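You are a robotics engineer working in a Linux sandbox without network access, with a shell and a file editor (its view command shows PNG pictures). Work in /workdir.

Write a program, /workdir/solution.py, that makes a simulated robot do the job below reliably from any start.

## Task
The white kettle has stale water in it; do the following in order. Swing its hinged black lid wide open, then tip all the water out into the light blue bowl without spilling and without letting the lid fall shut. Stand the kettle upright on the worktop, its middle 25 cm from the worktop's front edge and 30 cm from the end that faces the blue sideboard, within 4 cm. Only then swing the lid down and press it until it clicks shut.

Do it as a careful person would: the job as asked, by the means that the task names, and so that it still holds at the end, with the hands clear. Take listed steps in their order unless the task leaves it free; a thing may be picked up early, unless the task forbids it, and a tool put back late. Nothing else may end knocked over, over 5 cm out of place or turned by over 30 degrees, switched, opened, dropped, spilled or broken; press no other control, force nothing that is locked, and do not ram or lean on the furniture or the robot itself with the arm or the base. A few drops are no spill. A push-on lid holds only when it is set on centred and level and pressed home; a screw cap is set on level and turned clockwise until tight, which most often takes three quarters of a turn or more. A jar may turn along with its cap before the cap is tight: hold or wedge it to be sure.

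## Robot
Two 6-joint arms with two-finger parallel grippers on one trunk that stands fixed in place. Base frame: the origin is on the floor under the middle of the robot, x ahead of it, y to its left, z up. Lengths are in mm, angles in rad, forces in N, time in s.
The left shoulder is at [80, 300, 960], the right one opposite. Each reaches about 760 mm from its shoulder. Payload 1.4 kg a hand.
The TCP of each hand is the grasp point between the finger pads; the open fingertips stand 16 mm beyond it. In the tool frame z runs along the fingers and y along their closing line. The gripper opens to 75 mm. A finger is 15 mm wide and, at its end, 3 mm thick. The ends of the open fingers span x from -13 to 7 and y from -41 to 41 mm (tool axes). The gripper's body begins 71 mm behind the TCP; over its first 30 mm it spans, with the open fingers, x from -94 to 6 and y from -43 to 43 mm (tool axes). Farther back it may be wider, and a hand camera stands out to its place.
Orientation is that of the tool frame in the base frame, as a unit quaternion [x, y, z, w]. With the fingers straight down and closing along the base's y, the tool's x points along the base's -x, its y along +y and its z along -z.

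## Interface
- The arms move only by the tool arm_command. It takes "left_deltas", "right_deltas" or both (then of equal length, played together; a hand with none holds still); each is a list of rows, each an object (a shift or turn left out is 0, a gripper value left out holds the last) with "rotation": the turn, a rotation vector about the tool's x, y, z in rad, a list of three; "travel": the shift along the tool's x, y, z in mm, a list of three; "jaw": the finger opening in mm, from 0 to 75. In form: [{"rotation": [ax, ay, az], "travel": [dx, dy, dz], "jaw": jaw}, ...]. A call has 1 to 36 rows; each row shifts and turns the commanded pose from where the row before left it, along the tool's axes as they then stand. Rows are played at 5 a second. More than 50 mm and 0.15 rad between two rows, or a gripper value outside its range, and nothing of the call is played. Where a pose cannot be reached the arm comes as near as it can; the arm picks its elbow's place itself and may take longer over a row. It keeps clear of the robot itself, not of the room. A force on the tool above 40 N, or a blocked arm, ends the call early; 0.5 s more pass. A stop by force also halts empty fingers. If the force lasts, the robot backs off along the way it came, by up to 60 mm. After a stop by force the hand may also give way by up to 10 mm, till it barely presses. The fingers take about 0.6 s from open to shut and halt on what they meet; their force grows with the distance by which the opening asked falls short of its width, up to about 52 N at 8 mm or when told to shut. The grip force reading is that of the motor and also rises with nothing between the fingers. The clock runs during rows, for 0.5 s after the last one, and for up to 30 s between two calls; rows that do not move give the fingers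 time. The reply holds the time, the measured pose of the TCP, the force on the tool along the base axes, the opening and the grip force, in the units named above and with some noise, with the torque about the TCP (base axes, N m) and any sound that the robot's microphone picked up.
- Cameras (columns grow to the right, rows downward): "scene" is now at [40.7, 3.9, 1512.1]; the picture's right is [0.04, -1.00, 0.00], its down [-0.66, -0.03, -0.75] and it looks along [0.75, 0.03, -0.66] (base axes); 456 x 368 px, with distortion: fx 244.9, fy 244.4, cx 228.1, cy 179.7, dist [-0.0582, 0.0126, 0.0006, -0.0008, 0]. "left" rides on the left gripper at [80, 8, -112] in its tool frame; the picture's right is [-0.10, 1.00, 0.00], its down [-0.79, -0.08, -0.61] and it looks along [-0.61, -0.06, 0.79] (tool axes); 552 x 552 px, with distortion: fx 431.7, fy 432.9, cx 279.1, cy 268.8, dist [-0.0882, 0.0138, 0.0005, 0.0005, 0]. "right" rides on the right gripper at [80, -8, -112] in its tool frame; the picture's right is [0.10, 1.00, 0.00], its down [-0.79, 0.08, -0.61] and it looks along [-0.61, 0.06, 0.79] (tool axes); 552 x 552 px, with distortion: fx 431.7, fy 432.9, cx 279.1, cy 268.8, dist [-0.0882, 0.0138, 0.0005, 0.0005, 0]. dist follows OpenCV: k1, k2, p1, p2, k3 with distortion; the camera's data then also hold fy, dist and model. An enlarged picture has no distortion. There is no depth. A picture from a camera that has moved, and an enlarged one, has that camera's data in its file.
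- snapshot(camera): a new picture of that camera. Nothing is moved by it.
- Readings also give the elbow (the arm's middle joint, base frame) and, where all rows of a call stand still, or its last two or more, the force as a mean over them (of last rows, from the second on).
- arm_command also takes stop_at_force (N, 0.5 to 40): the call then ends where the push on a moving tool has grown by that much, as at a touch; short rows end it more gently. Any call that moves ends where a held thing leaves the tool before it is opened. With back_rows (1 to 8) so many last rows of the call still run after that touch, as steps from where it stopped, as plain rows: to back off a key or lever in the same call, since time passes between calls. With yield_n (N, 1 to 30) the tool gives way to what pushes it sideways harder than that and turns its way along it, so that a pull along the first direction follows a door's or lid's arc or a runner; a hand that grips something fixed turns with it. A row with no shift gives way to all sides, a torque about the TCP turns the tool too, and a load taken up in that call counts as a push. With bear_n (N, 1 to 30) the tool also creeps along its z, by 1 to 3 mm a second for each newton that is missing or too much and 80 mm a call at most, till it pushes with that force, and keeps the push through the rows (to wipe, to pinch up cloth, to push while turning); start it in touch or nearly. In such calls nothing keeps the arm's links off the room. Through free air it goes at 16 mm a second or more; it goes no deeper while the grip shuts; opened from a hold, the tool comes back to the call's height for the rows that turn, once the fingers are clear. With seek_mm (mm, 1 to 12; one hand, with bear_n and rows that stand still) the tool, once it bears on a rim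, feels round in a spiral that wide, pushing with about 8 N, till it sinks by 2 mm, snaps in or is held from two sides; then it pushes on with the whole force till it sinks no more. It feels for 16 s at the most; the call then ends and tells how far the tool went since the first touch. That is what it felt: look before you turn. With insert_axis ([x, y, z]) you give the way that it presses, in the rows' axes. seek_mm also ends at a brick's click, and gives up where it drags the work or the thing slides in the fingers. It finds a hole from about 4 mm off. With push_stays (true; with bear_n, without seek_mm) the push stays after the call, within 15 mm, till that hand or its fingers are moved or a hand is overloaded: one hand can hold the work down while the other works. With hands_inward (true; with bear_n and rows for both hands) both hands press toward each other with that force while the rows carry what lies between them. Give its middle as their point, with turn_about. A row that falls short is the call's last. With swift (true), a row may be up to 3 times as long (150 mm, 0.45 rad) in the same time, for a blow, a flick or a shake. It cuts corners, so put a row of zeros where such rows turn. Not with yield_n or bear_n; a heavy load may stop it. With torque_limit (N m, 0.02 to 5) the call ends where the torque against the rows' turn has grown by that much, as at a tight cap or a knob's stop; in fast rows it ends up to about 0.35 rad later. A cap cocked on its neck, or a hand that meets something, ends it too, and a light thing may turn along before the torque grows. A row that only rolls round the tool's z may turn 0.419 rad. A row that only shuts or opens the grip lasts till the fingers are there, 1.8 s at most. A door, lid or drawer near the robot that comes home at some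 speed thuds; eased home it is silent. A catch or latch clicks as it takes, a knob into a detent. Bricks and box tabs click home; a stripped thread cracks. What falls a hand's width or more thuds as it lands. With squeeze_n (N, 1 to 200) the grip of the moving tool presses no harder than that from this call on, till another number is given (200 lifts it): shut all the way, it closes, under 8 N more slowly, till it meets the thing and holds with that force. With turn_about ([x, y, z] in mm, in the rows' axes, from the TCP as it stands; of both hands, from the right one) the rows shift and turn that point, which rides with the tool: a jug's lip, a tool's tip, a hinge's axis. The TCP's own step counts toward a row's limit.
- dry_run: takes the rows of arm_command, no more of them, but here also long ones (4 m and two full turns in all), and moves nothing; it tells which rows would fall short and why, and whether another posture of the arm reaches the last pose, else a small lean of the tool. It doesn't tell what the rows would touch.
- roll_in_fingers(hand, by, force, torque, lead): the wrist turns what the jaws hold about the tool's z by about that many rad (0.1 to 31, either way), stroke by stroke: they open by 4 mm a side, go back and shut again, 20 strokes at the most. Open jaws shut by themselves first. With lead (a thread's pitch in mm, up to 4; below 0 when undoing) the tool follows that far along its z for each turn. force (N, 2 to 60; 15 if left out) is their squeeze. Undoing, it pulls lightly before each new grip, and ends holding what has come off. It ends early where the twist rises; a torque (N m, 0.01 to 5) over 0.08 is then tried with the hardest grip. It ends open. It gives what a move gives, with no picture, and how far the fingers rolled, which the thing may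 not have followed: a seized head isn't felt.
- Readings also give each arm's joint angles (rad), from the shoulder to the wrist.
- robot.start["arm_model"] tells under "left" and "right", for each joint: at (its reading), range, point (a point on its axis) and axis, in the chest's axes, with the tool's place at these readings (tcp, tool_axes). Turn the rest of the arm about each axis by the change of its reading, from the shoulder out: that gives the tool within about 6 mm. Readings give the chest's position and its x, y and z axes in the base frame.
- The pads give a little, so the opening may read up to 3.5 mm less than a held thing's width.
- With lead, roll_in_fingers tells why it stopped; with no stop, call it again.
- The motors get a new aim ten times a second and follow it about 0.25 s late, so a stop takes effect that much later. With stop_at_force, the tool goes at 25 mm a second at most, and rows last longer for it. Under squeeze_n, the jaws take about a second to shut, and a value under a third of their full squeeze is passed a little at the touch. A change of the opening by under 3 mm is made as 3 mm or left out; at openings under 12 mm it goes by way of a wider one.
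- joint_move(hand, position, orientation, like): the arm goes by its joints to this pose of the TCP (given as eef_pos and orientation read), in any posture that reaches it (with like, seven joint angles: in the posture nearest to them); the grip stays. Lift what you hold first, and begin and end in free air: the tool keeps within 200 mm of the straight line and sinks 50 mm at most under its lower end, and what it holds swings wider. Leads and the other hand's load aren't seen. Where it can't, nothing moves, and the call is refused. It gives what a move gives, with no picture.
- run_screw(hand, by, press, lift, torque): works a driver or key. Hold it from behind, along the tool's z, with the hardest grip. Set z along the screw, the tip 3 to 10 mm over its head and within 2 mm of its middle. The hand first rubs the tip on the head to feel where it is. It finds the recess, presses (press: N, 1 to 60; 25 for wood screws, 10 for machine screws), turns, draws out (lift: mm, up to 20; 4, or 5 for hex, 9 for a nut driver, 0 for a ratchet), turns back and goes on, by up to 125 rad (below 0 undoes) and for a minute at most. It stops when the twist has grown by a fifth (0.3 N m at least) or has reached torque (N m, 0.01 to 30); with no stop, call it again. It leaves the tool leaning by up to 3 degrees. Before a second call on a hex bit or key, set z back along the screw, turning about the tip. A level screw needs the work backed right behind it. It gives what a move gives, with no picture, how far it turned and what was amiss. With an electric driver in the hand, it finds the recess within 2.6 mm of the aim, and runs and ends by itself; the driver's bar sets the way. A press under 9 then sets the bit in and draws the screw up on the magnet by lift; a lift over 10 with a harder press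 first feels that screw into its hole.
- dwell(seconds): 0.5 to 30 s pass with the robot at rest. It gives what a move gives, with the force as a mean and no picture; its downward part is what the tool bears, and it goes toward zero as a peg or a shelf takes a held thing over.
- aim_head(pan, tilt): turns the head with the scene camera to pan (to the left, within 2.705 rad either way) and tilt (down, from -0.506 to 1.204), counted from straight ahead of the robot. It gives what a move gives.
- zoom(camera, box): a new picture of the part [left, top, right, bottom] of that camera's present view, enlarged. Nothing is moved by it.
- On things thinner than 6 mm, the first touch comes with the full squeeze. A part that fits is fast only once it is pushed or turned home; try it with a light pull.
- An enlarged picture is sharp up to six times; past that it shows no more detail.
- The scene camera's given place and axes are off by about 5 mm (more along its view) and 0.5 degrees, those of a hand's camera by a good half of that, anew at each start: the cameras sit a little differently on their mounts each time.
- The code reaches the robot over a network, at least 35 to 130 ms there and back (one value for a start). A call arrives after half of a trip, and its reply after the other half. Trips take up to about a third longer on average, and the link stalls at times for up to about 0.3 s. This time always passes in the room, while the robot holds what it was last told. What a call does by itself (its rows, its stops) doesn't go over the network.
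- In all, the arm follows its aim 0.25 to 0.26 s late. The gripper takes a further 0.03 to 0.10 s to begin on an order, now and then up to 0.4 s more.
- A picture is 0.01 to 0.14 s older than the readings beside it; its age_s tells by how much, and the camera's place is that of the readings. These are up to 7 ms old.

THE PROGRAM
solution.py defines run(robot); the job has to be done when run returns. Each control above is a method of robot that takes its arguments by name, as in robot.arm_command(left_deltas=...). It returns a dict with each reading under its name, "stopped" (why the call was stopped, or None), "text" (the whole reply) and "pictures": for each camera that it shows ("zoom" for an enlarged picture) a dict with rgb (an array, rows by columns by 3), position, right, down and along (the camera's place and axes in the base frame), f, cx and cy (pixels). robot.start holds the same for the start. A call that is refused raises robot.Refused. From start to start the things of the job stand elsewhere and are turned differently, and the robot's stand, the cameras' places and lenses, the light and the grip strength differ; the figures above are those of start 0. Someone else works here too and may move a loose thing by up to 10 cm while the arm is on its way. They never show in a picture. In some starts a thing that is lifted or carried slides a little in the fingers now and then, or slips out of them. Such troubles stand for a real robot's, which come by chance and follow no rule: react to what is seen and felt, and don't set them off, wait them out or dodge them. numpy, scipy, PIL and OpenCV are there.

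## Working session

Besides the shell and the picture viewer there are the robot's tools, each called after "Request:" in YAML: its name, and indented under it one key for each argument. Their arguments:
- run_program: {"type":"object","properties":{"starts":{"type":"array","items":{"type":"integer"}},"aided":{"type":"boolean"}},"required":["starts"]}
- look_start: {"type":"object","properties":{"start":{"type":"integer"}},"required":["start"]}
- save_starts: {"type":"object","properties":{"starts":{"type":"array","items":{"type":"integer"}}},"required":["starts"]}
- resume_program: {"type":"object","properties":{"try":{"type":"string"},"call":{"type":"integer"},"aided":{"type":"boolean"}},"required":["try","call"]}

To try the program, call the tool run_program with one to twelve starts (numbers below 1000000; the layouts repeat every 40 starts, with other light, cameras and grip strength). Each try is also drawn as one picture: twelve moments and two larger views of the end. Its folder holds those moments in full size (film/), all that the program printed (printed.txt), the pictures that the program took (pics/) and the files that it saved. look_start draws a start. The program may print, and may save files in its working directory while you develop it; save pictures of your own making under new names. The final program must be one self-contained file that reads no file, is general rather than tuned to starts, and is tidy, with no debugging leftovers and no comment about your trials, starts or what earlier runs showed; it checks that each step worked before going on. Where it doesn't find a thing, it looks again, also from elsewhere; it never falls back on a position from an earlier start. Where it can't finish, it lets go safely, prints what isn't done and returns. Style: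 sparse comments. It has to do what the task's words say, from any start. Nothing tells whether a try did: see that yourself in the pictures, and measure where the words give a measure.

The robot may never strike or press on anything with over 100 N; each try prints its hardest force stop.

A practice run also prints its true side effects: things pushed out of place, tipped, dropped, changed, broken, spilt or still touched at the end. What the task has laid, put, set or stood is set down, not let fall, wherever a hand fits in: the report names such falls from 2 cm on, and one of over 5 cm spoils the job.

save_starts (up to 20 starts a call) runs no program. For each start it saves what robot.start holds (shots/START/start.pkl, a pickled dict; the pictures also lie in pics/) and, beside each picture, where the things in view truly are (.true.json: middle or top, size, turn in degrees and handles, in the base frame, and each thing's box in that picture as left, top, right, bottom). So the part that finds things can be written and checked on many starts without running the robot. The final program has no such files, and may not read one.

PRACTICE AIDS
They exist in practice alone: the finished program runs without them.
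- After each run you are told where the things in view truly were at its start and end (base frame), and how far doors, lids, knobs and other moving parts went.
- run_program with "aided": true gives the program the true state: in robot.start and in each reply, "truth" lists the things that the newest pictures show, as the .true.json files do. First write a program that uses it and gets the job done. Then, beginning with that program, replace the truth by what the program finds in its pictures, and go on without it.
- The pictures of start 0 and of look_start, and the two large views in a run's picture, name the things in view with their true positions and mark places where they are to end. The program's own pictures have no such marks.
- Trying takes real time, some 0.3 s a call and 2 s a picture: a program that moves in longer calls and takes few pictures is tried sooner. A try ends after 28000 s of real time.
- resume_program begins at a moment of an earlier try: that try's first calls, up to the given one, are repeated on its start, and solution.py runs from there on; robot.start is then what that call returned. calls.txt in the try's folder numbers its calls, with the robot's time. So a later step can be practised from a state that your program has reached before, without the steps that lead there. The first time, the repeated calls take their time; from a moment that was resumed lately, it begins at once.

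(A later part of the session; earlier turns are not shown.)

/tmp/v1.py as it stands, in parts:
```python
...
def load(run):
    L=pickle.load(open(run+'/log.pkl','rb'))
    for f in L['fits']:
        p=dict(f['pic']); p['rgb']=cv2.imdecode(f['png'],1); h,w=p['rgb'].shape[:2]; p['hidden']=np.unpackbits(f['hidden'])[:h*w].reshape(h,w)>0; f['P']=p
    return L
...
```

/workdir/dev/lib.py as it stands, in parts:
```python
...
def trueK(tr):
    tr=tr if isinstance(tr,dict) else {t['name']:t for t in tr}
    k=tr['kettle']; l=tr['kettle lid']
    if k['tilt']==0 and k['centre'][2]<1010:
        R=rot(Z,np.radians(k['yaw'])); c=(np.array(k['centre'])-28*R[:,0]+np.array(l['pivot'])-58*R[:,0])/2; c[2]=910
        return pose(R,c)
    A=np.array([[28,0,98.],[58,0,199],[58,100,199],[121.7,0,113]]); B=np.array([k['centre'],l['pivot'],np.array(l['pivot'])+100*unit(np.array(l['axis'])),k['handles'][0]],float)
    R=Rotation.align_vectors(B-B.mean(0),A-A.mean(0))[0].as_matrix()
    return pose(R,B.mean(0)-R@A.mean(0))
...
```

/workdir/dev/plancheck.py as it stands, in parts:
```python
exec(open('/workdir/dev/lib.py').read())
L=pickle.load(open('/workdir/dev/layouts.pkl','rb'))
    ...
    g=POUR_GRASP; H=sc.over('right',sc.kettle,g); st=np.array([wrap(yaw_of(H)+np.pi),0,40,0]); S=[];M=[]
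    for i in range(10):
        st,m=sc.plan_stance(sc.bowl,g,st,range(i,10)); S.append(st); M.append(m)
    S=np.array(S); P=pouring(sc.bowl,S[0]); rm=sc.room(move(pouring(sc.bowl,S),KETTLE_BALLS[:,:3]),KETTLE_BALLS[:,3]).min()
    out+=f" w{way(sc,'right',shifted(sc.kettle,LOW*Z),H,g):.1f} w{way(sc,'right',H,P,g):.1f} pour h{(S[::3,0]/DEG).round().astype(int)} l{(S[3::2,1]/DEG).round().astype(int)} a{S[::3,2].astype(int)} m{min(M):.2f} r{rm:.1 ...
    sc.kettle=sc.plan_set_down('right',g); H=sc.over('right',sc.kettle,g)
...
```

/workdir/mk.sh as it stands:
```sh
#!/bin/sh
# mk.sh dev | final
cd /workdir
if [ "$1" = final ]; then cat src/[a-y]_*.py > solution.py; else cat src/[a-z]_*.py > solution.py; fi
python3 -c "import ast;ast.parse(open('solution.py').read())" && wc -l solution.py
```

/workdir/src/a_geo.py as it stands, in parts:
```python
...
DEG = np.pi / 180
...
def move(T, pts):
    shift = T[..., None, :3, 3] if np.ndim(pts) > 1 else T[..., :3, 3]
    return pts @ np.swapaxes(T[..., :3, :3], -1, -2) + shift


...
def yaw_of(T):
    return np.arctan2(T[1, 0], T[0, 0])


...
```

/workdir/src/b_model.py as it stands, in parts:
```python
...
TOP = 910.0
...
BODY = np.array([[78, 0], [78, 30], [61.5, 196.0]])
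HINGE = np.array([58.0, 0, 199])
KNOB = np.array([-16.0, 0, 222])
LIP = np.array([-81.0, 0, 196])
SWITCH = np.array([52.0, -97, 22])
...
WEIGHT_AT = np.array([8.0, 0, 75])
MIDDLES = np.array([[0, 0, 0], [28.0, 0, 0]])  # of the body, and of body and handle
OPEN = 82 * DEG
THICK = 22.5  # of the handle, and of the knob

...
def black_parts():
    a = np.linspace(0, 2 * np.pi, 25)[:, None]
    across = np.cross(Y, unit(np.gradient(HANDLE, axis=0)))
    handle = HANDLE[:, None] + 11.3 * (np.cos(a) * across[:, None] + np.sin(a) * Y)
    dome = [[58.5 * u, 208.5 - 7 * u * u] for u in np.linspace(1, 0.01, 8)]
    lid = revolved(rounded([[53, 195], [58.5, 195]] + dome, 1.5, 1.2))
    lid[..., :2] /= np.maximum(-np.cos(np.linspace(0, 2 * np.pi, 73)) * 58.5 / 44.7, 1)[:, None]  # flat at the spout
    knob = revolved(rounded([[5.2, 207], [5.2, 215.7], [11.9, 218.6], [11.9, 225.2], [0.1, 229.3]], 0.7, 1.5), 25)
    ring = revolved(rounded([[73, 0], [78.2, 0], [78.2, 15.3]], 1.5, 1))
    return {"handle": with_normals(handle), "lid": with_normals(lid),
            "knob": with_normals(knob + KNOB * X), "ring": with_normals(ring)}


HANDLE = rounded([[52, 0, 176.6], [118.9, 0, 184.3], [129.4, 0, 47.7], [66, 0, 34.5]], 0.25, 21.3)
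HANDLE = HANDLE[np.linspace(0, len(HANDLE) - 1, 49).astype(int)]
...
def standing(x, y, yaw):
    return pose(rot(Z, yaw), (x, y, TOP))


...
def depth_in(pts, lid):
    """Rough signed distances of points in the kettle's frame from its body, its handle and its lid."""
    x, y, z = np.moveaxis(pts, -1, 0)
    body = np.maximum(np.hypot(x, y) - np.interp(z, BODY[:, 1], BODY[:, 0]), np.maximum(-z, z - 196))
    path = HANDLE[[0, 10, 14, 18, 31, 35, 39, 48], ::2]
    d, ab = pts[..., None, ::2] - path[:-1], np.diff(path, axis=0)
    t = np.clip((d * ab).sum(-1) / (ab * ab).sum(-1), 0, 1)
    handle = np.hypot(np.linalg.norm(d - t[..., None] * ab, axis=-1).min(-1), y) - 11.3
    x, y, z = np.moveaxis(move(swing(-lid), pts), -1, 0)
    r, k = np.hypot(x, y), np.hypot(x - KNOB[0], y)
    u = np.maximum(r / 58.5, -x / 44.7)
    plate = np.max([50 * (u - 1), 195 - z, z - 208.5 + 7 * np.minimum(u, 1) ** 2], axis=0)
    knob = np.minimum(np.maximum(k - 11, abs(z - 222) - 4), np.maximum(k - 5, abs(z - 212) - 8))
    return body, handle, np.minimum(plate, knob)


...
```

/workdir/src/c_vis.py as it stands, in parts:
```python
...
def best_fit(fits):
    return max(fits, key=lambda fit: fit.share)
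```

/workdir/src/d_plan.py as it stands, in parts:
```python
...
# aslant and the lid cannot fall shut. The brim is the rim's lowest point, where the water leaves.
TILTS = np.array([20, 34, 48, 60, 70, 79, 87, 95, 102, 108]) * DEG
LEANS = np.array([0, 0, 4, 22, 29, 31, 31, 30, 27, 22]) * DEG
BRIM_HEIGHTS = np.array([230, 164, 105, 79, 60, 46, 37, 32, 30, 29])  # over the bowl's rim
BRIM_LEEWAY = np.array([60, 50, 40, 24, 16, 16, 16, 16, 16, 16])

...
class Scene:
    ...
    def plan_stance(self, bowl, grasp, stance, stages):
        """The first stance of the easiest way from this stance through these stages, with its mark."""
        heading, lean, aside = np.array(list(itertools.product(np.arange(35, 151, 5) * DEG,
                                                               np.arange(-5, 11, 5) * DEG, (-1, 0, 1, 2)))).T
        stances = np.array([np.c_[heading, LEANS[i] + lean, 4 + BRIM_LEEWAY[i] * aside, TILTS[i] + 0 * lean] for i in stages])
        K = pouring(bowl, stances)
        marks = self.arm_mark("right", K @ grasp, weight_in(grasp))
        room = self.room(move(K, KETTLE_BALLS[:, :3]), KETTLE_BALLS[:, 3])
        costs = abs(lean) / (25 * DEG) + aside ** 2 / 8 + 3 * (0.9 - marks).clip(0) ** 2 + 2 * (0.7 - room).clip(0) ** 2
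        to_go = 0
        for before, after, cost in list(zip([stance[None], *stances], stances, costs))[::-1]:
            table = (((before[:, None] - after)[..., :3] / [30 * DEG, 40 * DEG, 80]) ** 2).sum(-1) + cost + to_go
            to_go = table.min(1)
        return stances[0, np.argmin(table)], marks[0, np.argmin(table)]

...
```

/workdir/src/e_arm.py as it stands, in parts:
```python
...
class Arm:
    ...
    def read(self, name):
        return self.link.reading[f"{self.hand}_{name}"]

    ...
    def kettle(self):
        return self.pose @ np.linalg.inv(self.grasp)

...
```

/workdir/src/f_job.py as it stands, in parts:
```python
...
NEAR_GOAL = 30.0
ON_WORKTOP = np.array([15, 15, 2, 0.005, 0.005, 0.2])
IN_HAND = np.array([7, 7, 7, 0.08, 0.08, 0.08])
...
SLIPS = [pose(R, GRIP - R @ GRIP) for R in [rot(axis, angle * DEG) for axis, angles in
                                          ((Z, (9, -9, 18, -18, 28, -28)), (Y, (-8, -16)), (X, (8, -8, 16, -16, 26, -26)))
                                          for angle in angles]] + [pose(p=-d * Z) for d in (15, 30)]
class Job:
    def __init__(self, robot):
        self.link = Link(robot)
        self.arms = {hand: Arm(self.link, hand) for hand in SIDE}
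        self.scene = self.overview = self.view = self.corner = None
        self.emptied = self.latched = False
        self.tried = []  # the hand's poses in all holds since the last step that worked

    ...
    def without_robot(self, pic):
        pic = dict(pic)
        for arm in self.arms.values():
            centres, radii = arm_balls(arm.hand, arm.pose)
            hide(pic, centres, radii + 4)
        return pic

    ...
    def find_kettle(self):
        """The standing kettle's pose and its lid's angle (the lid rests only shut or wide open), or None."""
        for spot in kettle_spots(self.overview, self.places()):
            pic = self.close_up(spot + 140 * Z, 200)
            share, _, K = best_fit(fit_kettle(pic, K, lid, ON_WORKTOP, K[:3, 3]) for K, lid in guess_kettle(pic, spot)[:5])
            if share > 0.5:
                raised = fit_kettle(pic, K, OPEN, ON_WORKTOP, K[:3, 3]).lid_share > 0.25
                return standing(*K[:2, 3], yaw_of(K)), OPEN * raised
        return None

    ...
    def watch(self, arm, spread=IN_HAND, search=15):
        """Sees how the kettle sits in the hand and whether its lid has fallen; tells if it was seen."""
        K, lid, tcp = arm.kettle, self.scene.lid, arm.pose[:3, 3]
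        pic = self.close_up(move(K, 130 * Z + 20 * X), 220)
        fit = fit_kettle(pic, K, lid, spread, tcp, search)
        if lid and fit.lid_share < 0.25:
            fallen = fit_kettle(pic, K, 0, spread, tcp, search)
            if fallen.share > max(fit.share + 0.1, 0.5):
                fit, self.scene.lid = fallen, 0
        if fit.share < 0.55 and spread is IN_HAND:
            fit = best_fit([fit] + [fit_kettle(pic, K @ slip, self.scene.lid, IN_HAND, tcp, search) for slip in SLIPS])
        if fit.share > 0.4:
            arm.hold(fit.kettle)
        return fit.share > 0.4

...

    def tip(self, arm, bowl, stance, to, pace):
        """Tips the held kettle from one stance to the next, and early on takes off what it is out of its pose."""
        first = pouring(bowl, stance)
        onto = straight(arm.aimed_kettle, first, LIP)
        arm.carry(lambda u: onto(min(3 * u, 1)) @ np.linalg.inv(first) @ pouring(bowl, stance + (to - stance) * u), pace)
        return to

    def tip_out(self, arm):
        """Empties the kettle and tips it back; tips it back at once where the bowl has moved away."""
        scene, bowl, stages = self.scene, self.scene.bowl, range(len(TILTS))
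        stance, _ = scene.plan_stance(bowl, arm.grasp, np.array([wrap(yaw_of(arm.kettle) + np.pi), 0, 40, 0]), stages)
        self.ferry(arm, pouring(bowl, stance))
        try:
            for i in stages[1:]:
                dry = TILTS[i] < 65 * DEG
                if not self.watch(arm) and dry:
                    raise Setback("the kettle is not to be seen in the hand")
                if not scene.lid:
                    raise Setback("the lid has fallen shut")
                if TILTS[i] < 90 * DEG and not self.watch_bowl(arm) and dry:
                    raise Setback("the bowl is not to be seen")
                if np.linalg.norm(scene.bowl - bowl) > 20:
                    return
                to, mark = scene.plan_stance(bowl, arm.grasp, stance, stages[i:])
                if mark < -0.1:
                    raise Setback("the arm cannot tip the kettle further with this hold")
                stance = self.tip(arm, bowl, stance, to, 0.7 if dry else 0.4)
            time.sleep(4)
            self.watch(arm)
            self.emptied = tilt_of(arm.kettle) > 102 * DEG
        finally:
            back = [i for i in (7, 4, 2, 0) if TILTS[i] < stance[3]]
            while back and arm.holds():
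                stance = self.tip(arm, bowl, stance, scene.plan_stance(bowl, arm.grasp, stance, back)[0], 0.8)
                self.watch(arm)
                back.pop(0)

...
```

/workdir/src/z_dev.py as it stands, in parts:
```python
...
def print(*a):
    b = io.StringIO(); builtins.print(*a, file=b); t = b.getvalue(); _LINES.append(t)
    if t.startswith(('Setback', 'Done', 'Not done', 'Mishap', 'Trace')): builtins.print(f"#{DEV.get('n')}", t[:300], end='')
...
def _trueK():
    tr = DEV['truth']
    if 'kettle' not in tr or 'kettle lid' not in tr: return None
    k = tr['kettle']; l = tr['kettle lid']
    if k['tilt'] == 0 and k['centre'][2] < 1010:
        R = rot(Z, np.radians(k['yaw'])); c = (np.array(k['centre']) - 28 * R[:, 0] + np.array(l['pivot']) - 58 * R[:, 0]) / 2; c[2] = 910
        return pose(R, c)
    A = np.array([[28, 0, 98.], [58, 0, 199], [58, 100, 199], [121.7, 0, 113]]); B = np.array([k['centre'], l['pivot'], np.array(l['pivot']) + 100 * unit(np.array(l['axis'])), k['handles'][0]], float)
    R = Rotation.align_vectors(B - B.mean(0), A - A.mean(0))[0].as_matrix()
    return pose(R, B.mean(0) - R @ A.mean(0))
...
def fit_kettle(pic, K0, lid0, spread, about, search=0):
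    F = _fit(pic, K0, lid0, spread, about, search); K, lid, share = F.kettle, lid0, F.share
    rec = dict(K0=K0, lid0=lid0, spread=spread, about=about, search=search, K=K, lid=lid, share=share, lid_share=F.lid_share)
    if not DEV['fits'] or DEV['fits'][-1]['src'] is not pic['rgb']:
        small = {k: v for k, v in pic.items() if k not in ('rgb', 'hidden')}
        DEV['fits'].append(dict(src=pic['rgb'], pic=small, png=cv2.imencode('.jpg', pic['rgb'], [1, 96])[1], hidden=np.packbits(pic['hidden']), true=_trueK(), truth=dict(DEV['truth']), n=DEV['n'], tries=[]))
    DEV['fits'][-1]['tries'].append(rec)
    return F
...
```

```bash
cd /workdir; cp -r src src_033; python3 dev/plancheck.py > /tmp/plan_old.txt 2>&1 &
cd /workdir; sleep 5; python3 - <<'E'
import re
def sub(f,a,b,n=1):
    s=open(f).read(); assert s.count(a)>=1,(f,a); open(f,'w').write(s.replace(a,b) if n==0 else s.replace(a,b,n))
m='src/b_model.py'
sub(m,'HINGE = np.array([58.0, 0, 199])','HINGE = np.array([61.0, 0, 198.2])')
sub(m,'KNOB = np.array([-16.0, 0, 222])','KNOB = np.array([-13.6, 0, 222])')
sub(m,'LIP = np.array([-81.0, 0, 196])','LIP = np.array([-79.0, 0, 196])')
sub(m,'[28.0, 0, 0]]','[31.0, 0, 0]]')
sub(m,'HANDLE[:, None] + 11.3 *','HANDLE[:, None] + 11.4 *')
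sub(m,'dome = [[58.5 * u, 208.5 - 7 * u * u] for u in np.linspace(1, 0.01, 8)]','dome = [[LID * u, 208.3 - 7.8 * u * u] for u in np.linspace(1, 0.01, 8)]')
sub(m,'[[53, 195], [58.5, 195]] + dome','[[52.3, 192], [LID, 195.3]] + dome')
sub(m,'* 58.5 / 44.7, 1)[:, None]  # flat at the spout','* LID / LID_FLAT, 1)[:, None]')
sub(m,'[[5.2, 207], [5.2, 215.7], [11.9, 218.6], [11.9, 225.2], [0.1, 229.3]]','[[5.4, 207], [5.4, 215.7], [11.7, 218.2], [11.7, 224.9], [0.1, 228.2]]')
sub(m,'[[73, 0], [78.2, 0], [78.2, 15.3]]','[[73, 0], [78.8, 0], [78.8, 15.3]]')
sub(m,'[[52, 0, 176.6], [118.9, 0, 184.3], [129.4, 0, 47.7], [66, 0, 34.5]]','[[52, 0, 176.2], [120.1, 0, 183.3], [129.6, 0, 47.1], [66, 0, 32.9]]')
sub(m,'.min(-1), y) - 11.3','.min(-1), y) - 11.4')
sub(m,'u = np.maximum(r / 58.5, -x / 44.7)','u = np.maximum(r / LID, -x / LID_FLAT)')
sub(m,'z - 208.5 + 7 * np.minimum','z - 208.3 + 7.8 * np.minimum')
sub(m,'OPEN = 82 * DEG\n','LID, LID_FLAT = 59.2, 43.6  # from its middle to its round edge, and to its flat one at the spout\nOPEN = 82 * DEG\n')
p='src/d_plan.py'
sub(p,'[20, 34, 48, 60, 70, 79, 87, 95, 102, 108]','[20, 34, 48, 60, 72, 82, 91, 100, 108]')
sub(p,'[0, 0, 4, 22, 29, 31, 31, 30, 27, 22]','[0, 0, 3, 18, 26, 29, 28, 24, 18]')
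sub(p,'[230, 164, 105, 79, 60, 46, 37, 32, 30, 29]','[230, 164, 105, 78, 57, 43, 35, 31, 29]')
sub(p,'[60, 50, 40, 24, 16, 16, 16, 16, 16, 16]','[60, 50, 40, 24, 16, 16, 16, 16, 16]')
for f in ('src/z_dev.py','dev/lib.py'):
    s=open(f).read(); s=s.replace('- 28 * R','- 31 * R').replace('- 58 * R','- 61 * R').replace('-28*R','-31*R').replace('-58*R','-61*R')
    s=s.replace('[[28, 0, 98.], [58, 0, 199], [58, 100, 199], [121.7, 0, 113]]','[[31, 0, 98.], [61, 0, 199], [61, 100, 199], [124.7, 0, 113]]').replace('[[28,0,98.],[58,0,199],[58,100,199],[121.7,0,113]]','[[31,0,98.],[61,0,199],[61,100,199],[124.7,0,113]]'); open(f,'w').write(s)
sub('dev/plancheck.py','for i in range(10):','for i in range(len(TILTS)):'); sub('dev/plancheck.py','range(i,10)','range(i,len(TILTS))')
E
cat > /tmp/q13.py <<'E'
exec(open('/workdir/dev/lib.py').read())
S=pickle.load(open('/tmp/looks.pkl','rb')); LO=np.array([15,15,10,0.012,0.012,0.2]); rng=np.random.default_rng(0)
for run,i,P,K,ls,sh,now,T in S:
    if not run.startswith('033') and run[4:] not in('start79','start25'): continue
    if run=='033_start1008' and i>11: continue
    K=standing(*K[:2,3]+rng.normal(size=2)*3,yaw_of(K)+rng.normal()*0.05)
    a=fit_kettle(P,K,0,LO,K[:3,3]); b=fit_kettle(P,K,OPEN,LO,K[:3,3]); B=best_fit([a,b]); c=fit_kettle(P,B.kettle,OPEN,LO,K[:3,3])
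    print(run[9:],i,'old %.2f %.2f'%(sh,ls),'| shut %.2f %.2f open %.2f %.2f again %.2f z %.0f'%(a.share,a.lid_share,b.share,b.lid_share,c.lid_share,B.kettle[2,3]-TOP), 'OPEN' if ls>.25 else '')
E
python3 /tmp/q13.py; wait
```

```text
25 0 old 0.62 0.06 | shut 0.85 0.81 open 0.56 0.02 again 0.02 z -11 
25 3 old 0.74 0.01 | shut 0.85 0.70 open 0.60 0.01 again 0.02 z -10 
25 6 old 0.73 0.36 | shut 0.70 0.34 open 0.84 0.65 again 0.65 z -9 OPEN
25 32 old 0.72 0.39 | shut 0.67 0.33 open 0.83 0.72 again 0.75 z -8 OPEN
25 40 old 0.71 0.37 | shut 0.67 0.33 open 0.83 0.70 again 0.70 z -10 OPEN
25 43 old 0.66 0.02 | shut 0.84 0.73 open 0.59 0.06 again 0.05 z -12 
79 0 old 0.75 0.00 | shut 0.85 0.68 open 0.58 0.00 again 0.00 z -8 
79 3 old 0.55 0.07 | shut 0.81 0.75 open 0.42 0.02 again 0.04 z -10 
79 6 old 0.59 0.02 | shut 0.79 0.62 open 0.53 0.06 again 0.07 z -8 
79 9 old 0.75 0.01 | shut 0.82 0.65 open 0.60 0.01 again 0.00 z -7 
79 12 old 0.72 0.39 | shut 0.68 0.34 open 0.82 0.65 again 0.65 z -7 OPEN
79 20 old 0.73 0.37 | shut 0.72 0.37 open 0.82 0.67 again 0.69 z -7 OPEN
79 47 old 0.72 0.35 | shut 0.68 0.27 open 0.85 0.69 again 0.69 z -7 OPEN
79 55 old 0.71 0.31 | shut 0.70 0.30 open 0.83 0.65 again 0.65 z -8 OPEN
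79 58 old 0.75 0.00 | shut 0.85 0.72 open 0.59 0.02 again 0.01 z -8 
1008 0 old 0.80 0.01 | shut 0.80 0.60 open 0.63 0.07 again 0.08 z -2 
1008 3 old 0.77 0.00 | shut 0.83 0.82 open 0.40 0.00 again 0.01 z -3 
1008 6 old 0.85 0.11 | shut 0.87 0.73 open 0.62 0.06 again 0.04 z -2 
1008 9 old 0.70 0.08 | shut 0.70 0.31 open 0.81 0.58 again 0.59 z -1 
1008 11 old 0.70 0.08 | shut 0.70 0.32 open 0.81 0.58 again 0.59 z -2 
1012 0 old 0.61 0.06 | shut 0.85 0.82 open 0.57 0.07 again 0.10 z -13 
1012 3 old 0.69 0.03 | shut 0.83 0.72 open 0.58 0.05 again 0.01 z -12 
1012 6 old 0.67 0.34 | shut 0.65 0.29 open 0.80 0.63 again 0.64 z -12 OPEN
1012 33 old 0.69 0.34 | shut 0.64 0.26 open 0.79 0.63 again 0.67 z -10 OPEN
1012 41 old 0.69 0.33 | shut 0.70 0.36 open 0.83 0.66 again 0.66 z -12 OPEN
1012 44 old 0.63 0.02 | shut 0.83 0.68 open 0.61 0.05 again 0.02 z -11 
1015 0 old 0.84 0.04 | shut 0.83 0.79 open 0.56 0.05 again 0.03 z -2 
1015 3 old 0.82 0.03 | shut 0.82 0.64 open 0.61 0.03 again 0.03 z -1 
1015 6 old 0.81 0.57 | shut 0.66 0.20 open 0.83 0.64 again 0.64 z 0 OPEN
1015 33 old 0.84 0.66 | shut 0.70 0.30 open 0.83 0.65 again 0.65 z 0 OPEN
1015 36 old 0.83 0.02 | shut 0.82 0.61 open 0.59 0.00 again 0.00 z -1 
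1019 0 old 0.82 0.07 | shut 0.82 0.76 open 0.60 0.12 again 0.08 z 1 
1019 3 old 0.84 0.05 | shut 0.83 0.70 open 0.60 0.05 again 0.05 z 2 
1019 6 old 0.76 0.51 | shut 0.58 0.07 open 0.80 0.65 again 0.65 z 3 OPEN
1019 32 old 0.79 0.56 | shut 0.69 0.26 open 0.84 0.68 again 0.68 z 3 OPEN
1019 35 old 0.83 0.02 | shut 0.86 0.75 open 0.61 0.01 again 0.01 z 3 
1022 0 old 0.79 0.00 | shut 0.84 0.81 open 0.42 0.01 again 0.01 z 4 
1022 3 old 0.84 0.03 | shut 0.85 0.68 open 0.60 0.02 again 0.03 z 5 
1022 6 old 0.74 0.43 | shut 0.61 0.03 open 0.83 0.61 again 0.61 z 5 OPEN
1022 33 old 0.76 0.48 | shut 0.71 0.31 open 0.85 0.68 again 0.68 z 4 OPEN
1022 36 old 0.82 0.01 | shut 0.84 0.65 open 0.61 0.00 again 0.00 z 4 
1024 0 old 0.57 0.01 | shut 0.76 0.62 open 0.46 0.01 again 0.02 z 8 
1024 3 old 0.57 0.01 | shut 0.74 0.61 open 0.43 0.01 again 0.05 z 9 
1024 6 old 0.75 0.03 | shut 0.82 0.68 open 0.58 0.02 again 0.01 z 8 
1024 9 old 0.75 0.46 | shut 0.69 0.30 open 0.80 0.62 again 0.62 z 6 OPEN
1024 36 old 0.72 0.36 | shut 0.71 0.32 open 0.84 0.67 again 0.67 z 8 OPEN
1024 39 old 0.76 0.06 | shut 0.85 0.69 open 0.59 0.01 again 0.00 z 8 
1027 0 old 0.83 0.03 | shut 0.82 0.64 open 0.59 0.02 again 0.02 z -3 
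1027 3 old 0.81 0.06 | shut 0.81 0.75 open 0.59 0.12 again 0.15 z -3 
1027 6 old 0.83 0.10 | shut 0.84 0.74 open 0.62 0.15 again 0.10 z -3 
1027 9 old 0.79 0.63 | shut 0.70 0.33 open 0.78 0.59 again 0.59 z -3 OPEN
1027 17 old 0.71 0.51 | shut 0.66 0.31 open 0.79 0.60 again 0.60 z -3 OPEN
1027 43 old 0.85 0.71 | shut 0.74 0.38 open 0.83 0.65 again 0.66 z -2 OPEN
1027 51 old 0.73 0.55 | shut 0.72 0.37 open 0.86 0.72 again 0.74 z -4 OPEN
1027 54 old 0.84 0.02 | shut 0.85 0.70 open 0.62 0.02 again 0.01 z -5 
1028 0 old 0.76 0.00 | shut 0.80 0.66 open 0.58 0.07 again 0.09 z 3 
1028 3 old 0.82 0.07 | shut 0.84 0.73 open 0.58 0.03 again 0.02 z 3 
1028 6 old 0.71 0.40 | shut 0.63 0.35 open 0.80 0.66 again 0.72 z 3 OPEN
1028 33 old 0.70 0.46 | shut 0.61 0.33 open 0.84 0.75 again 0.75 z 3 OPEN
1028 41 old 0.72 0.40 | shut 0.62 0.10 open 0.84 0.64 again 0.64 z 3 OPEN
1028 44 old 0.82 0.01 | shut 0.84 0.67 open 0.61 0.00 again 0.00 z 3 
1029 0 old 0.73 0.00 | shut 0.74 0.63 open 0.38 0.00 again 0.00 z 2 
1029 3 old 0.86 0.04 | shut 0.87 0.73 open 0.61 0.04 again 0.03 z 2 
1029 6 old 0.76 0.49 | shut 0.73 0.36 open 0.83 0.63 again 0.62 z 2 OPEN
1029 33 old 0.77 0.52 | shut 0.61 0.12 open 0.81 0.62 again 0.62 z 1 OPEN
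1029 41 old 0.79 0.51 | shut 0.71 0.32 open 0.85 0.67 again 0.66 z 3 OPEN
1029 44 old 0.84 0.00 | shut 0.86 0.71 open 0.61 0.00 again 0.00 z 3 
1030 0 old 0.86 0.07 | shut 0.88 0.79 open 0.60 0.07 again 0.06 z -1 
1030 3 old 0.80 0.06 | shut 0.84 0.76 open 0.58 0.03 again 0.03 z -1 
1030 6 old 0.74 0.51 | shut 0.67 0.42 open 0.81 0.64 again 0.63 z -1 OPEN
1030 29 old 0.80 0.01 | shut 0.83 0.68 open 0.56 0.00 again 0.00 z -1 
1030 32 old 0.82 0.00 | shut 0.84 0.69 open 0.60 0.00 again 0.00 z -1 
1030 35 old 0.60 0.12 | shut 0.69 0.30 open 0.79 0.57 again 0.56 z 2 
1030 38 old 0.61 0.12 | shut 0.69 0.31 open 0.80 0.58 again 0.57 z 2 
1030 40 old 0.60 0.10 | shut 0.69 0.31 open 0.80 0.59 again 0.58 z 2 
1030 42 old 0.61 0.12 | shut 0.69 0.30 open 0.80 0.60 again 0.61 z 2 
1030 44 old 0.61 0.12 | shut 0.69 0.30 open 0.81 0.59 again 0.59 z 2 
1030 46 old 0.61 0.10 | shut 0.70 0.32 open 0.80 0.59 again 0.60 z 2 
1030 48 old 0.61 0.11 | shut 0.69 0.30 open 0.80 0.59 again 0.59 z 2 
1031 0 old 0.76 0.03 | shut 0.79 0.59 open 0.56 0.01 again 0.02 z -4 
1031 3 old 0.78 0.03 | shut 0.84 0.76 open 0.58 0.05 again 0.05 z -5 
1031 6 old 0.72 0.38 | shut 0.69 0.33 open 0.79 0.62 again 0.63 z -5 OPEN
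1031 32 old 0.70 0.36 | shut 0.64 0.23 open 0.80 0.63 again 0.63 z -4 OPEN
1031 40 old 0.72 0.34 | shut 0.72 0.34 open 0.84 0.65 again 0.65 z -5 OPEN
1031 43 old 0.81 0.02 | shut 0.84 0.67 open 0.60 0.01 again 0.01 z -5 
1032 0 old 0.63 0.09 | shut 0.83 0.79 open 0.56 0.05 again 0.16 z -10 
1032 3 old 0.67 0.05 | shut 0.86 0.76 open 0.61 0.06 again 0.04 z -10 
1032 6 old 0.70 0.34 | shut 0.66 0.38 open 0.84 0.68 again 0.68 z -10 OPEN
1032 33 old 0.71 0.37 | shut 0.69 0.33 open 0.80 0.60 again 0.60 z -9 OPEN
1032 41 old 0.73 0.38 | shut 0.73 0.40 open 0.84 0.66 again 0.66 z -9 OPEN
1032 44 old 0.67 0.03 | shut 0.85 0.72 open 0.61 0.02 again 0.01 z -11 
```

```bash
cd /workdir; python3 - <<'E'
def sub(f,a,b):
    s=open(f).read(); assert s.count(a)==1,(f,a,s.count(a)); open(f,'w').write(s.replace(a,b))
j='src/f_job.py'
sub(j,'ON_WORKTOP = np.array([15, 15, 2, 0.005, 0.005, 0.2])','ON_WORKTOP = np.array([15, 15, 10, 0.012, 0.012, 0.2])')
sub(j,"        self.emptied = self.latched = False\n","        self.eye_off = np.zeros(3)  # of the head's camera from its given place\n        self.emptied = self.latched = False\n")
sub(j,"""        pic = dict(pic)
        for arm in self.arms.values():""","""        pic = dict(pic, position=pic["position"] + self.eye_off)
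        for arm in self.arms.values():""")
sub(j,"""            if share > 0.5:
                raised = fit_kettle(pic, K, OPEN, ON_WORKTOP, K[:3, 3]).lid_share > 0.25
                return standing(*K[:2, 3], yaw_of(K)), OPEN * raised
""","""            if share > 0.52:
                raised = fit_kettle(pic, K, OPEN, ON_WORKTOP, K[:3, 3]).lid_share > 0.33
                ray = move(K, 100 * Z) - pic["position"]
                slide = ray * (TOP - K[2, 3]) / ray[2]  # along the line of sight, till it stands on the worktop
                self.eye_off = np.clip(self.eye_off + slide, -20, 20)
                return standing(*(K[:3, 3] + slide)[:2], yaw_of(K)), OPEN * raised
""")
sub(j,"""        if fit.share < 0.55 and spread is IN_HAND:
            fit = best_fit([fit] + [fit_kettle(pic, K @ slip, self.scene.lid, IN_HAND, tcp, search) for slip in SLIPS])
""","""        for slip in SLIPS:
            if fit.share > 0.55 or spread is not IN_HAND:
                break
            fit = best_fit([fit, fit_kettle(pic, K @ slip, self.scene.lid, IN_HAND, tcp, search)])
""")
sub(j,"((Z, (9, -9, 18, -18, 28, -28))","((Z, (9, 18, -9, 28, -18, -28))")
sub(j,"stance = self.tip(arm, bowl, stance, to, 0.7 if dry else 0.4)","stance = self.tip(arm, bowl, stance, to, 1.0 if dry else 0.85)")
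sub(j,"time.sleep(4)","time.sleep(5)")
sub(j,"for i in (7, 4, 2, 0) if","for i in (6, 4, 2, 0) if")
sub(j,"scene.plan_stance(bowl, arm.grasp, stance, back)[0], 0.8)","scene.plan_stance(bowl, arm.grasp, stance, back)[0], 1.2)")
E
python3 dev/plancheck.py > /tmp/plan_new.txt 2>&1; paste <(grep -o '^[0-9]* \|pour h.*r[-0-9.]* |' /tmp/plan_old.txt | paste - -) <(grep -o 'pour h.*r[-0-9.]* |' /tmp/plan_new.txt) | sed 's/pour //g; s/  */ /g'; ./mk.sh dev
```

```text
0 	h[ 90 100 115 130] l[22 31 30 27] a[4 4 4 4] m0.81 r0.5 |	h[ 90 105 120] l[18 29 24] a[4 4 4] m0.88 r0.5 |
1 	h[ 80 100 115 130] l[22 31 30 32] a[4 4 4 4] m0.80 r0.5 |	h[ 80 105 125] l[18 29 24] a[4 4 4] m0.88 r0.5 |
2 	h[ 55 70 90 115] l[22 31 30 32] a[ 4 4 4 20] m0.77 r0.5 |	h[50 70 95] l[18 29 24] a[4 4 4] m0.57 r0.5 |
3 	h[ 60 75 80 120] l[22 31 30 32] a[64 28 20 20] m0.60 r0.0 |	h[60 75 85] l[23 29 24] a[64 28 20] m0.51 r0.0 |
4 	h[ 60 80 100 120] l[22 31 30 32] a[4 4 4 4] m0.90 r0.5 |	h[ 90 100 115] l[18 29 24] a[4 4 4] m0.81 r0.5 |
5 	h[ 55 70 90 120] l[22 31 30 32] a[ 4 4 4 20] m0.48 r0.3 |	h[55 65 80] l[18 29 19] a[4 4 4] m0.31 r0.4 |
7 	h[ 65 80 100 115] l[22 31 30 32] a[4 4 4 4] m0.68 r0.5 |	h[60 60 65] l[18 29 19] a[4 4 4] m0.63 r0.4 |
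8 	h[ 75 85 100 125] l[22 31 30 32] a[4 4 4 4] m0.86 r0.5 |	h[ 75 95 120] l[18 29 24] a[4 4 4] m0.77 r0.5 |
9 	h[ 50 70 85 105] l[22 31 30 32] a[ 4 4 4 20] m0.66 r0.5 |	h[45 70 95] l[18 29 24] a[4 4 4] m0.61 r0.5 |
10 	h[ 65 80 100 115] l[22 31 30 32] a[4 4 4 4] m0.84 r0.5 |	h[ 65 80 105] l[18 29 24] a[4 4 4] m0.75 r0.5 |
11 	h[ 60 80 100 125] l[22 31 30 27] a[4 4 4 4] m0.75 r0.5 |	h[ 60 80 110] l[18 29 24] a[4 4 4] m0.83 r0.5 |
12 	h[ 65 80 100 125] l[22 31 30 32] a[4 4 4 4] m0.87 r0.5 |	h[ 65 80 110] l[18 29 24] a[4 4 4] m0.78 r0.5 |
13 	h[ 50 60 75 105] l[22 31 30 32] a[ 4 4 4 20] m0.61 r0.1 |	h[50 55 70] l[18 29 24] a[4 4 4] m0.19 r0.4 |
14 	h[ 75 85 100 120] l[22 31 30 32] a[ 4 4 4 20] m0.55 r0.3 |	h[75 75 75] l[18 29 19] a[4 4 4] m0.36 r0.4 |
15 	h[ 80 90 105 120] l[22 31 30 32] a[4 4 4 4] m0.73 r0.5 |	h[ 80 95 110] l[18 29 24] a[4 4 4] m0.69 r0.5 |
16 	h[ 65 80 100 120] l[22 31 30 32] a[ 4 4 4 20] m0.63 r0.5 |	h[65 75 75] l[18 29 19] a[4 4 4] m0.63 r0.4 |
17 	h[ 65 80 100 120] l[22 31 30 32] a[4 4 4 4] m0.83 r0.5 |	h[ 65 80 110] l[18 29 24] a[4 4 4] m0.75 r0.5 |
18 	h[ 50 65 80 115] l[22 31 30 32] a[4 4 4 4] m0.71 r0.0 |	h[45 55 70] l[18 29 19] a[4 4 4] m0.16 r0.4 |
19 	h[ 65 85 110 130] l[22 31 30 32] a[4 4 4 4] m0.88 r0.5 |	h[ 65 85 115] l[18 29 24] a[4 4 4] m0.79 r0.5 |
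20 	h[ 60 70 85 105] l[22 31 30 32] a[64 4 4 20] m0.41 r0.4 |	h[60 70 85] l[18 29 24] a[64 4 4] m0.30 r0.4 |
21 	h[ 75 90 105 120] l[22 31 30 32] a[4 4 4 4] m0.83 r0.5 |	h[ 80 100 115] l[18 29 24] a[4 4 4] m0.75 r0.5 |
22 	h[ 70 80 95 115] l[22 31 30 32] a[ 4 4 4 20] m0.78 r0.4 |	h[70 80 95] l[18 29 24] a[4 4 4] m0.57 r0.4 |
23 	h[ 80 80 95 110] l[22 31 30 32] a[64 4 4 20] m0.60 r0.5 |	h[ 80 85 100] l[18 29 24] a[64 4 4] m0.57 r0.4 |
24 	h[ 55 70 90 110] l[22 31 30 32] a[4 4 4 4] m0.77 r0.5 |	h[ 55 70 100] l[18 29 24] a[4 4 4] m0.86 r0.5 |
25 	h[ 75 80 95 115] l[22 31 30 32] a[64 4 4 20] m0.54 r0.3 |	h[75 80 95] l[18 29 24] a[64 4 4] m0.40 r0.3 |
26 	h[ 65 80 100 125] l[22 31 30 32] a[4 4 4 4] m0.82 r0.5 |	h[ 65 80 110] l[18 29 24] a[4 4 4] m0.74 r0.5 |
27 	h[ 45 60 75 110] l[22 31 30 32] a[64 4 4 20] m0.66 r0.1 |	h[45 65 80] l[18 29 24] a[64 28 4] m0.48 r0.1 |
28 	h[ 60 75 90 115] l[22 31 30 32] a[4 4 4 4] m0.75 r0.5 |	h[ 60 75 100] l[18 29 24] a[4 4 4] m0.68 r0.4 |
29 	h[ 75 90 105 125] l[22 31 30 32] a[ 4 4 4 20] m0.73 r0.5 |	h[75 75 75] l[18 29 19] a[4 4 4] m0.47 r0.4 |
30 	h[ 65 80 100 120] l[22 31 30 32] a[4 4 4 4] m0.90 r0.5 |	h[ 65 80 110] l[18 29 24] a[4 4 4] m0.81 r0.5 |
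31 	h[ 60 80 100 130] l[22 31 30 27] a[4 4 4 4] m0.75 r0.5 |	h[55 60 70] l[18 29 19] a[4 4 4] m0.69 r0.4 |
32 	h[ 60 80 100 120] l[22 31 30 32] a[4 4 4 4] m0.89 r0.5 |	h[50 55 65] l[18 29 19] a[4 4 4] m0.70 r0.4 |
33 	h[ 85 95 110 130] l[22 31 30 27] a[64 4 4 4] m0.79 r0.5 |	h[ 85 95 120] l[18 29 24] a[64 4 4] m0.86 r0.6 |
34 	h[ 80 95 110 125] l[22 31 30 32] a[4 4 4 4] m0.75 r0.5 |	h[ 80 100 120] l[18 29 24] a[4 4 4] m0.82 r0.5 |
35 	h[ 50 65 80 110] l[22 31 30 32] a[64 4 4 20] m0.57 r0.1 |	h[55 70 85] l[18 29 24] a[64 28 4] m0.54 r0.1 |
36 	h[ 55 65 80 115] l[22 31 30 32] a[64 28 4 20] m0.61 r0.1 |	h[55 70 85] l[18 29 24] a[64 28 4] m0.50 r0.1 |
37 	h[ 55 75 105 135] l[22 31 30 27] a[4 4 4 4] m0.76 r0.5 |	h[ 60 85 115] l[18 29 24] a[4 4 4] m0.83 r0.5 |
38 	h[ 75 70 85 110] l[22 31 30 32] a[64 4 4 4] m0.60 r0.1 |	h[75 75 90] l[18 29 24] a[64 28 4] m0.56 r0.1 |
39 	h[ 75 85 100 115] l[22 31 30 32] a[4 4 4 4] m0.80 r0.5 |	h[ 75 90 105] l[18 29 24] a[4 4 4] m0.72 r0.5 |
1346 solution.py
```

```bash
cd /workdir; sed -i 's/\[0, 0, 3, 18, 26, 29, 28, 24, 18\]/[0, 0, 3, 19, 27, 29, 29, 27, 23]/; s#/ \[30 \* DEG, 40 \* DEG, 80\]#/ [36 * DEG, 45 * DEG, 80]#' src/d_plan.py; sed -i 's#h{(S\[::3,0\]#h{(S[2::2,0]#; s#l{(S\[3::2,1\]#l{(S[4::2,1]#; s#a{S\[::3,2\]#a{S[4::2,2]#' dev/plancheck.py; python3 dev/plancheck.py > /tmp/plan_new.txt 2>&1; paste <(grep -o '^[0-9]* \|m[-0-9.]* r[-0-9.]* |' /tmp/plan_old.txt | paste - -) <(grep -o 'pour h.*r[-0-9.]* |' /tmp/plan_new.txt) | sed 's/pour //g; s/  */ /g'; ./mk.sh dev
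```

```text
0 	m0.81 r0.5 |	h[100 110 120 130] l[27 29 28] a[4 4 4] m0.88 r0.5 |
1 	m0.80 r0.5 |	h[ 95 110 125 140] l[27 29 28] a[4 4 4] m0.88 r0.5 |
2 	m0.77 r0.5 |	h[ 60 75 95 115] l[27 29 33] a[ 4 4 20] m0.83 r0.5 |
3 	m0.60 r0.0 |	h[ 65 75 85 120] l[27 29 33] a[20 20 20] m0.55 r0.0 |
4 	m0.90 r0.5 |	h[100 110 120 130] l[27 29 28] a[4 4 4] m0.97 r0.5 |
5 	m0.48 r0.3 |	h[ 70 80 100 120] l[27 29 33] a[ 4 4 20] m0.52 r0.3 |
7 	m0.68 r0.5 |	h[ 75 85 95 115] l[27 29 33] a[4 4 4] m0.72 r0.5 |
8 	m0.86 r0.5 |	h[ 85 100 115 130] l[27 29 28] a[4 4 4] m0.77 r0.5 |
9 	m0.66 r0.5 |	h[ 60 70 85 105] l[27 29 33] a[ 4 4 20] m0.70 r0.5 |
10 	m0.84 r0.5 |	h[ 75 90 110 125] l[27 29 28] a[4 4 4] m0.90 r0.5 |
11 	m0.75 r0.5 |	h[ 75 90 110 125] l[27 29 28] a[4 4 4] m0.83 r0.5 |
12 	m0.87 r0.5 |	h[ 75 90 110 130] l[27 29 28] a[4 4 4] m0.78 r0.5 |
13 	m0.61 r0.1 |	h[ 50 60 75 105] l[27 29 33] a[4 4 4] m0.64 r0.1 |
14 	m0.55 r0.3 |	h[ 80 90 100 120] l[27 29 33] a[ 4 4 20] m0.59 r0.3 |
15 	m0.73 r0.5 |	h[ 85 95 105 120] l[27 29 33] a[4 4 4] m0.78 r0.5 |
16 	m0.63 r0.5 |	h[ 75 90 105 120] l[27 29 33] a[ 4 4 20] m0.67 r0.5 |
17 	m0.83 r0.5 |	h[ 75 90 110 130] l[27 29 28] a[4 4 4] m0.91 r0.5 |
18 	m0.71 r0.0 |	h[ 50 60 80 110] l[27 29 33] a[ 4 4 20] m0.60 r0.1 |
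19 	m0.88 r0.5 |	h[ 75 95 115 135] l[27 29 28] a[4 4 4] m0.79 r0.5 |
20 	m0.41 r0.4 |	h[ 65 75 85 105] l[27 29 33] a[ 4 4 20] m0.44 r0.4 |
21 	m0.83 r0.5 |	h[ 95 105 120 130] l[27 29 28] a[4 4 4] m0.91 r0.5 |
22 	m0.78 r0.4 |	h[ 75 85 95 110] l[27 29 33] a[ 4 4 20] m0.65 r0.5 |
23 	m0.60 r0.5 |	h[ 80 85 95 110] l[27 29 33] a[ 4 4 20] m0.65 r0.6 |
24 	m0.77 r0.5 |	h[ 75 90 105 120] l[27 29 28] a[4 4 4] m0.86 r0.5 |
25 	m0.54 r0.3 |	h[ 75 85 95 115] l[27 29 33] a[ 4 4 20] m0.58 r0.3 |
26 	m0.82 r0.5 |	h[ 75 95 115 135] l[27 29 28] a[4 4 4] m0.89 r0.5 |
27 	m0.66 r0.1 |	h[ 55 65 85 110] l[27 29 33] a[4 4 4] m0.69 r0.1 |
28 	m0.75 r0.5 |	h[ 70 80 95 115] l[27 29 33] a[4 4 4] m0.80 r0.5 |
29 	m0.73 r0.5 |	h[ 85 95 105 125] l[27 29 33] a[ 4 4 20] m0.78 r0.5 |
30 	m0.90 r0.5 |	h[ 75 90 110 125] l[27 29 28] a[4 4 4] m0.81 r0.5 |
31 	m0.75 r0.5 |	h[ 75 95 115 130] l[27 29 28] a[4 4 4] m0.82 r0.5 |
32 	m0.89 r0.5 |	h[ 75 90 110 125] l[27 29 28] a[4 4 4] m0.79 r0.5 |
33 	m0.79 r0.5 |	h[ 85 100 120 130] l[27 29 28] a[4 4 4] m0.86 r0.5 |
34 	m0.75 r0.5 |	h[ 95 105 120 135] l[27 29 28] a[4 4 4] m0.82 r0.5 |
35 	m0.57 r0.1 |	h[ 60 70 80 110] l[27 29 33] a[4 4 4] m0.60 r0.1 |
36 	m0.61 r0.1 |	h[ 60 70 80 115] l[27 29 33] a[ 4 4 20] m0.71 r0.1 |
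37 	m0.76 r0.5 |	h[ 75 95 115 135] l[27 29 28] a[4 4 4] m0.83 r0.5 |
38 	m0.60 r0.1 |	h[ 60 70 85 110] l[27 29 33] a[4 4 4] m0.64 r0.1 |
39 	m0.80 r0.5 |	h[ 85 95 105 120] l[27 29 28] a[4 4 4] m0.72 r0.5 |
1346 solution.py
```

```bash
cd /workdir; sed -i 's/stance = self.tip(arm, bowl, stance, to, 1.0 if dry else 0.85)/stance = self.tip(arm, bowl, stance, to)/; s/def tip(self, arm, bowl, stance, to, pace):/def tip(self, arm, bowl, stance, to):/; s/(to - stance) \* u), pace)/(to - stance) * u), 1.1)/; s/back)\[0\], 1.2)/back)[0])/' src/f_job.py; grep -n "self.tip(\|def tip\|1.1)" src/f_job.py; ./mk.sh dev
```

```text
183:        arm.bear(straight(arm.aim, shifted(arm.aim, LOW / 2 * Z)), load=0.95 if self.emptied else 1.1)
271:    def tip(self, arm, bowl, stance, to):
275:        arm.carry(lambda u: onto(min(3 * u, 1)) @ np.linalg.inv(first) @ pouring(bowl, stance + (to - stance) * u), 1.1)
278:    def tip_out(self, arm):
297:                stance = self.tip(arm, bowl, stance, to)
304:                stance = self.tip(arm, bowl, stance, scene.plan_stance(bowl, arm.grasp, stance, back)[0])
1346 solution.py
```

Request:
run_program:
  starts: [1030,79,1008,1024]
  aided: true

```text
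start 1030: the program ran to its end; ended at 406 s after 342 calls; force stops 0; side effects: none; picture: runs/034_start1030/film.png
truly, at the start (base frame, mm): kettle lid middle [608.0, 152.0, 1109.0], turned to -0.0 degrees (shut 0.0, open 82.0); kettle middle [588.0, 132.0, 1008.0], turned -134.0 degrees; bowl middle [566.0, -222.0, 951.0], turned -59.0 degrees; left sink counter worktop top [738.0, 73.0, 910.0], turned -90.0 degrees; kettle switch middle [502.0, 181.0, 932.0], turned to -0.0 degrees (shut 0.0, open 14.0); sink counter cupboard door middle [477.0, 128.0, 515.0], turned to 0.0 degrees (shut 0.0, open 94.0)
truly, at the end (base frame, mm): kettle lid middle [685.0, 167.0, 1109.0], turned to -0.0 degrees (shut 0.0, open 82.0); kettle middle [680.0, 140.0, 1008.0], turned -99.0 degrees; bowl middle [566.0, -222.0, 951.0], turned -59.0 degrees; left sink counter worktop top [738.0, 73.0, 910.0], turned -90.0 degrees
truly, parts that move: kettle lid turns from 0 (shut) to 82 (open) degrees: -0 at the start, -0 to 82 on the way, -0 at the end; kettle switch turns from 0 (shut) to 14 (open) degrees: -0 at the start, -0 to -0 on the way, 0 at the end; sink counter cupboard door turns from 0 (shut) to 94 (open) degrees: 0 at the start, 0 to 0 on the way, 0 at the end; spray bottle trigger turns from 0 (shut) to 20 (open) degrees: -0 at the start, -0 to -0 on the way, -0 at the end; tap spout turns from 0 (shut) to 60 (open) degrees: 0 at the start, 0 to 0 on the way, 0 at the end; tap lever turns from 0 (shut) to 40 (open) degrees: -0 at the start, -0 to -0 on the way, -0 at the end
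#342 Done: the kettle is empty, stands on its place, and its lid has clicked shut.

start 79: the program ran to its end; ended at 474 s after 373 calls; force stops 0; side effects: none; picture: runs/034_start79/film.png
truly, at the start (base frame, mm): kettle lid middle [640.0, 196.0, 1109.0], turned to -0.0 degrees (shut 0.0, open 82.0); kettle middle [623.0, 219.0, 1008.0], turned 129.0 degrees; bowl middle [627.0, -245.0, 951.0], turned -149.0 degrees; left sink counter worktop top [738.0, 23.0, 910.0], turned -90.0 degrees; kettle switch middle [684.0, 298.0, 932.0], turned to -0.0 degrees (shut 0.0, open 14.0)
truly, at the end (base frame, mm): kettle lid middle [680.0, 109.0, 1109.0], turned to -0.0 degrees (shut 0.0, open 82.0); kettle middle [680.0, 81.0, 1008.0], turned -88.0 degrees; bowl middle [627.0, -245.0, 951.0], turned -149.0 degrees
truly, parts that move: kettle lid turns from 0 (shut) to 82 (open) degrees: -0 at the start, -0 to 82 on the way, -0 at the end; kettle switch turns from 0 (shut) to 14 (open) degrees: -0 at the start, -0 to -0 on the way, 0 at the end; spray bottle trigger turns from 0 (shut) to 20 (open) degrees: -0 at the start, -0 to -0 on the way, -0 at the end; tap spout turns from 0 (shut) to 60 (open) degrees: 0 at the start, 0 to 0 on the way, 0 at the end; tap lever turns from 0 (shut) to 40 (open) degrees: -0 at the start, -0 to -0 on the way, -0 at the end
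#373 Done: the kettle is empty, stands on its place, and its lid has clicked shut.

start 1008: the program ran to its end; ended at 449 s after 357 calls; force stops 0; side effects: none; picture: runs/034_start1008/film.png
truly, at the start (base frame, mm): kettle lid middle [648.0, 181.0, 1109.0], turned to -0.0 degrees (shut 0.0, open 82.0); kettle middle [654.0, 209.0, 1008.0], turned 80.0 degrees; bowl middle [654.0, -160.0, 951.0], turned -162.0 degrees; left sink counter worktop top [788.0, 73.0, 910.0], turned -90.0 degrees; sink counter cupboard door middle [527.0, 128.0, 515.0], turned to 0.0 degrees (shut 0.0, open 94.0)
truly, at the end (base frame, mm): kettle lid middle [733.0, 168.0, 1109.0], turned to -0.0 degrees (shut 0.0, open 82.0); kettle middle [723.0, 142.0, 1008.0], turned -109.0 degrees; bowl middle [654.0, -160.0, 951.0], turned -162.0 degrees
truly, parts that move: kettle lid turns from 0 (shut) to 82 (open) degrees: -0 at the start, -0 to 82 on the way, -0 at the end; sink counter cupboard door turns from 0 (shut) to 94 (open) degrees: 0 at the start, 0 to 0 on the way, 0 at the end; spray bottle trigger turns from 0 (shut) to 20 (open) degrees: -0 at the start, -0 to -0 on the way, -0 at the end; kettle switch turns from 0 (shut) to 14 (open) degrees: 0 at the start, 0 to 0 on the way, 0 at the end; tap spout turns from 0 (shut) to 60 (open) degrees: 0 at the start, 0 to 0 on the way, 0 at the end
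#357 Done: the kettle is empty, stands on its place, and its lid has clicked shut.

start 1024: the program ran to its end; ended at 372 s after 291 calls; force stops 0; side effects: none; picture: runs/034_start1024/film.png
truly, at the start (base frame, mm): kettle lid middle [500.0, 13.0, 1109.0], turned to -0.0 degrees (shut 0.0, open 82.0); kettle middle [521.0, 31.0, 1008.0], turned 43.0 degrees; bowl middle [551.0, -278.0, 951.0], turned 176.0 degrees
truly, at the end (base frame, mm): kettle lid middle [676.0, 120.0, 1109.0], turned to -0.0 degrees (shut 0.0, open 82.0); kettle middle [671.0, 92.0, 1008.0], turned -99.0 degrees; bowl middle [551.0, -278.0, 951.0], turned 176.0 degrees; left sink counter worktop top [738.0, 23.0, 910.0], turned -90.0 degrees
truly, parts that move: kettle lid turns from 0 (shut) to 82 (open) degrees: -0 at the start, -0 to 82 on the way, -0 at the end; kettle switch turns from 0 (shut) to 14 (open) degrees: 0 at the start, 0 to 0 on the way, 0 at the end; spray bottle trigger turns from 0 (shut) to 20 (open) degrees: -0 at the start, -0 to -0 on the way, -0 at the end; tap spout turns from 0 (shut) to 60 (open) degrees: 0 at the start, 0 to 0 on the way, 0 at the end
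#291 Done: the kettle is empty, stands on its place, and its lid has clicked shut.
```

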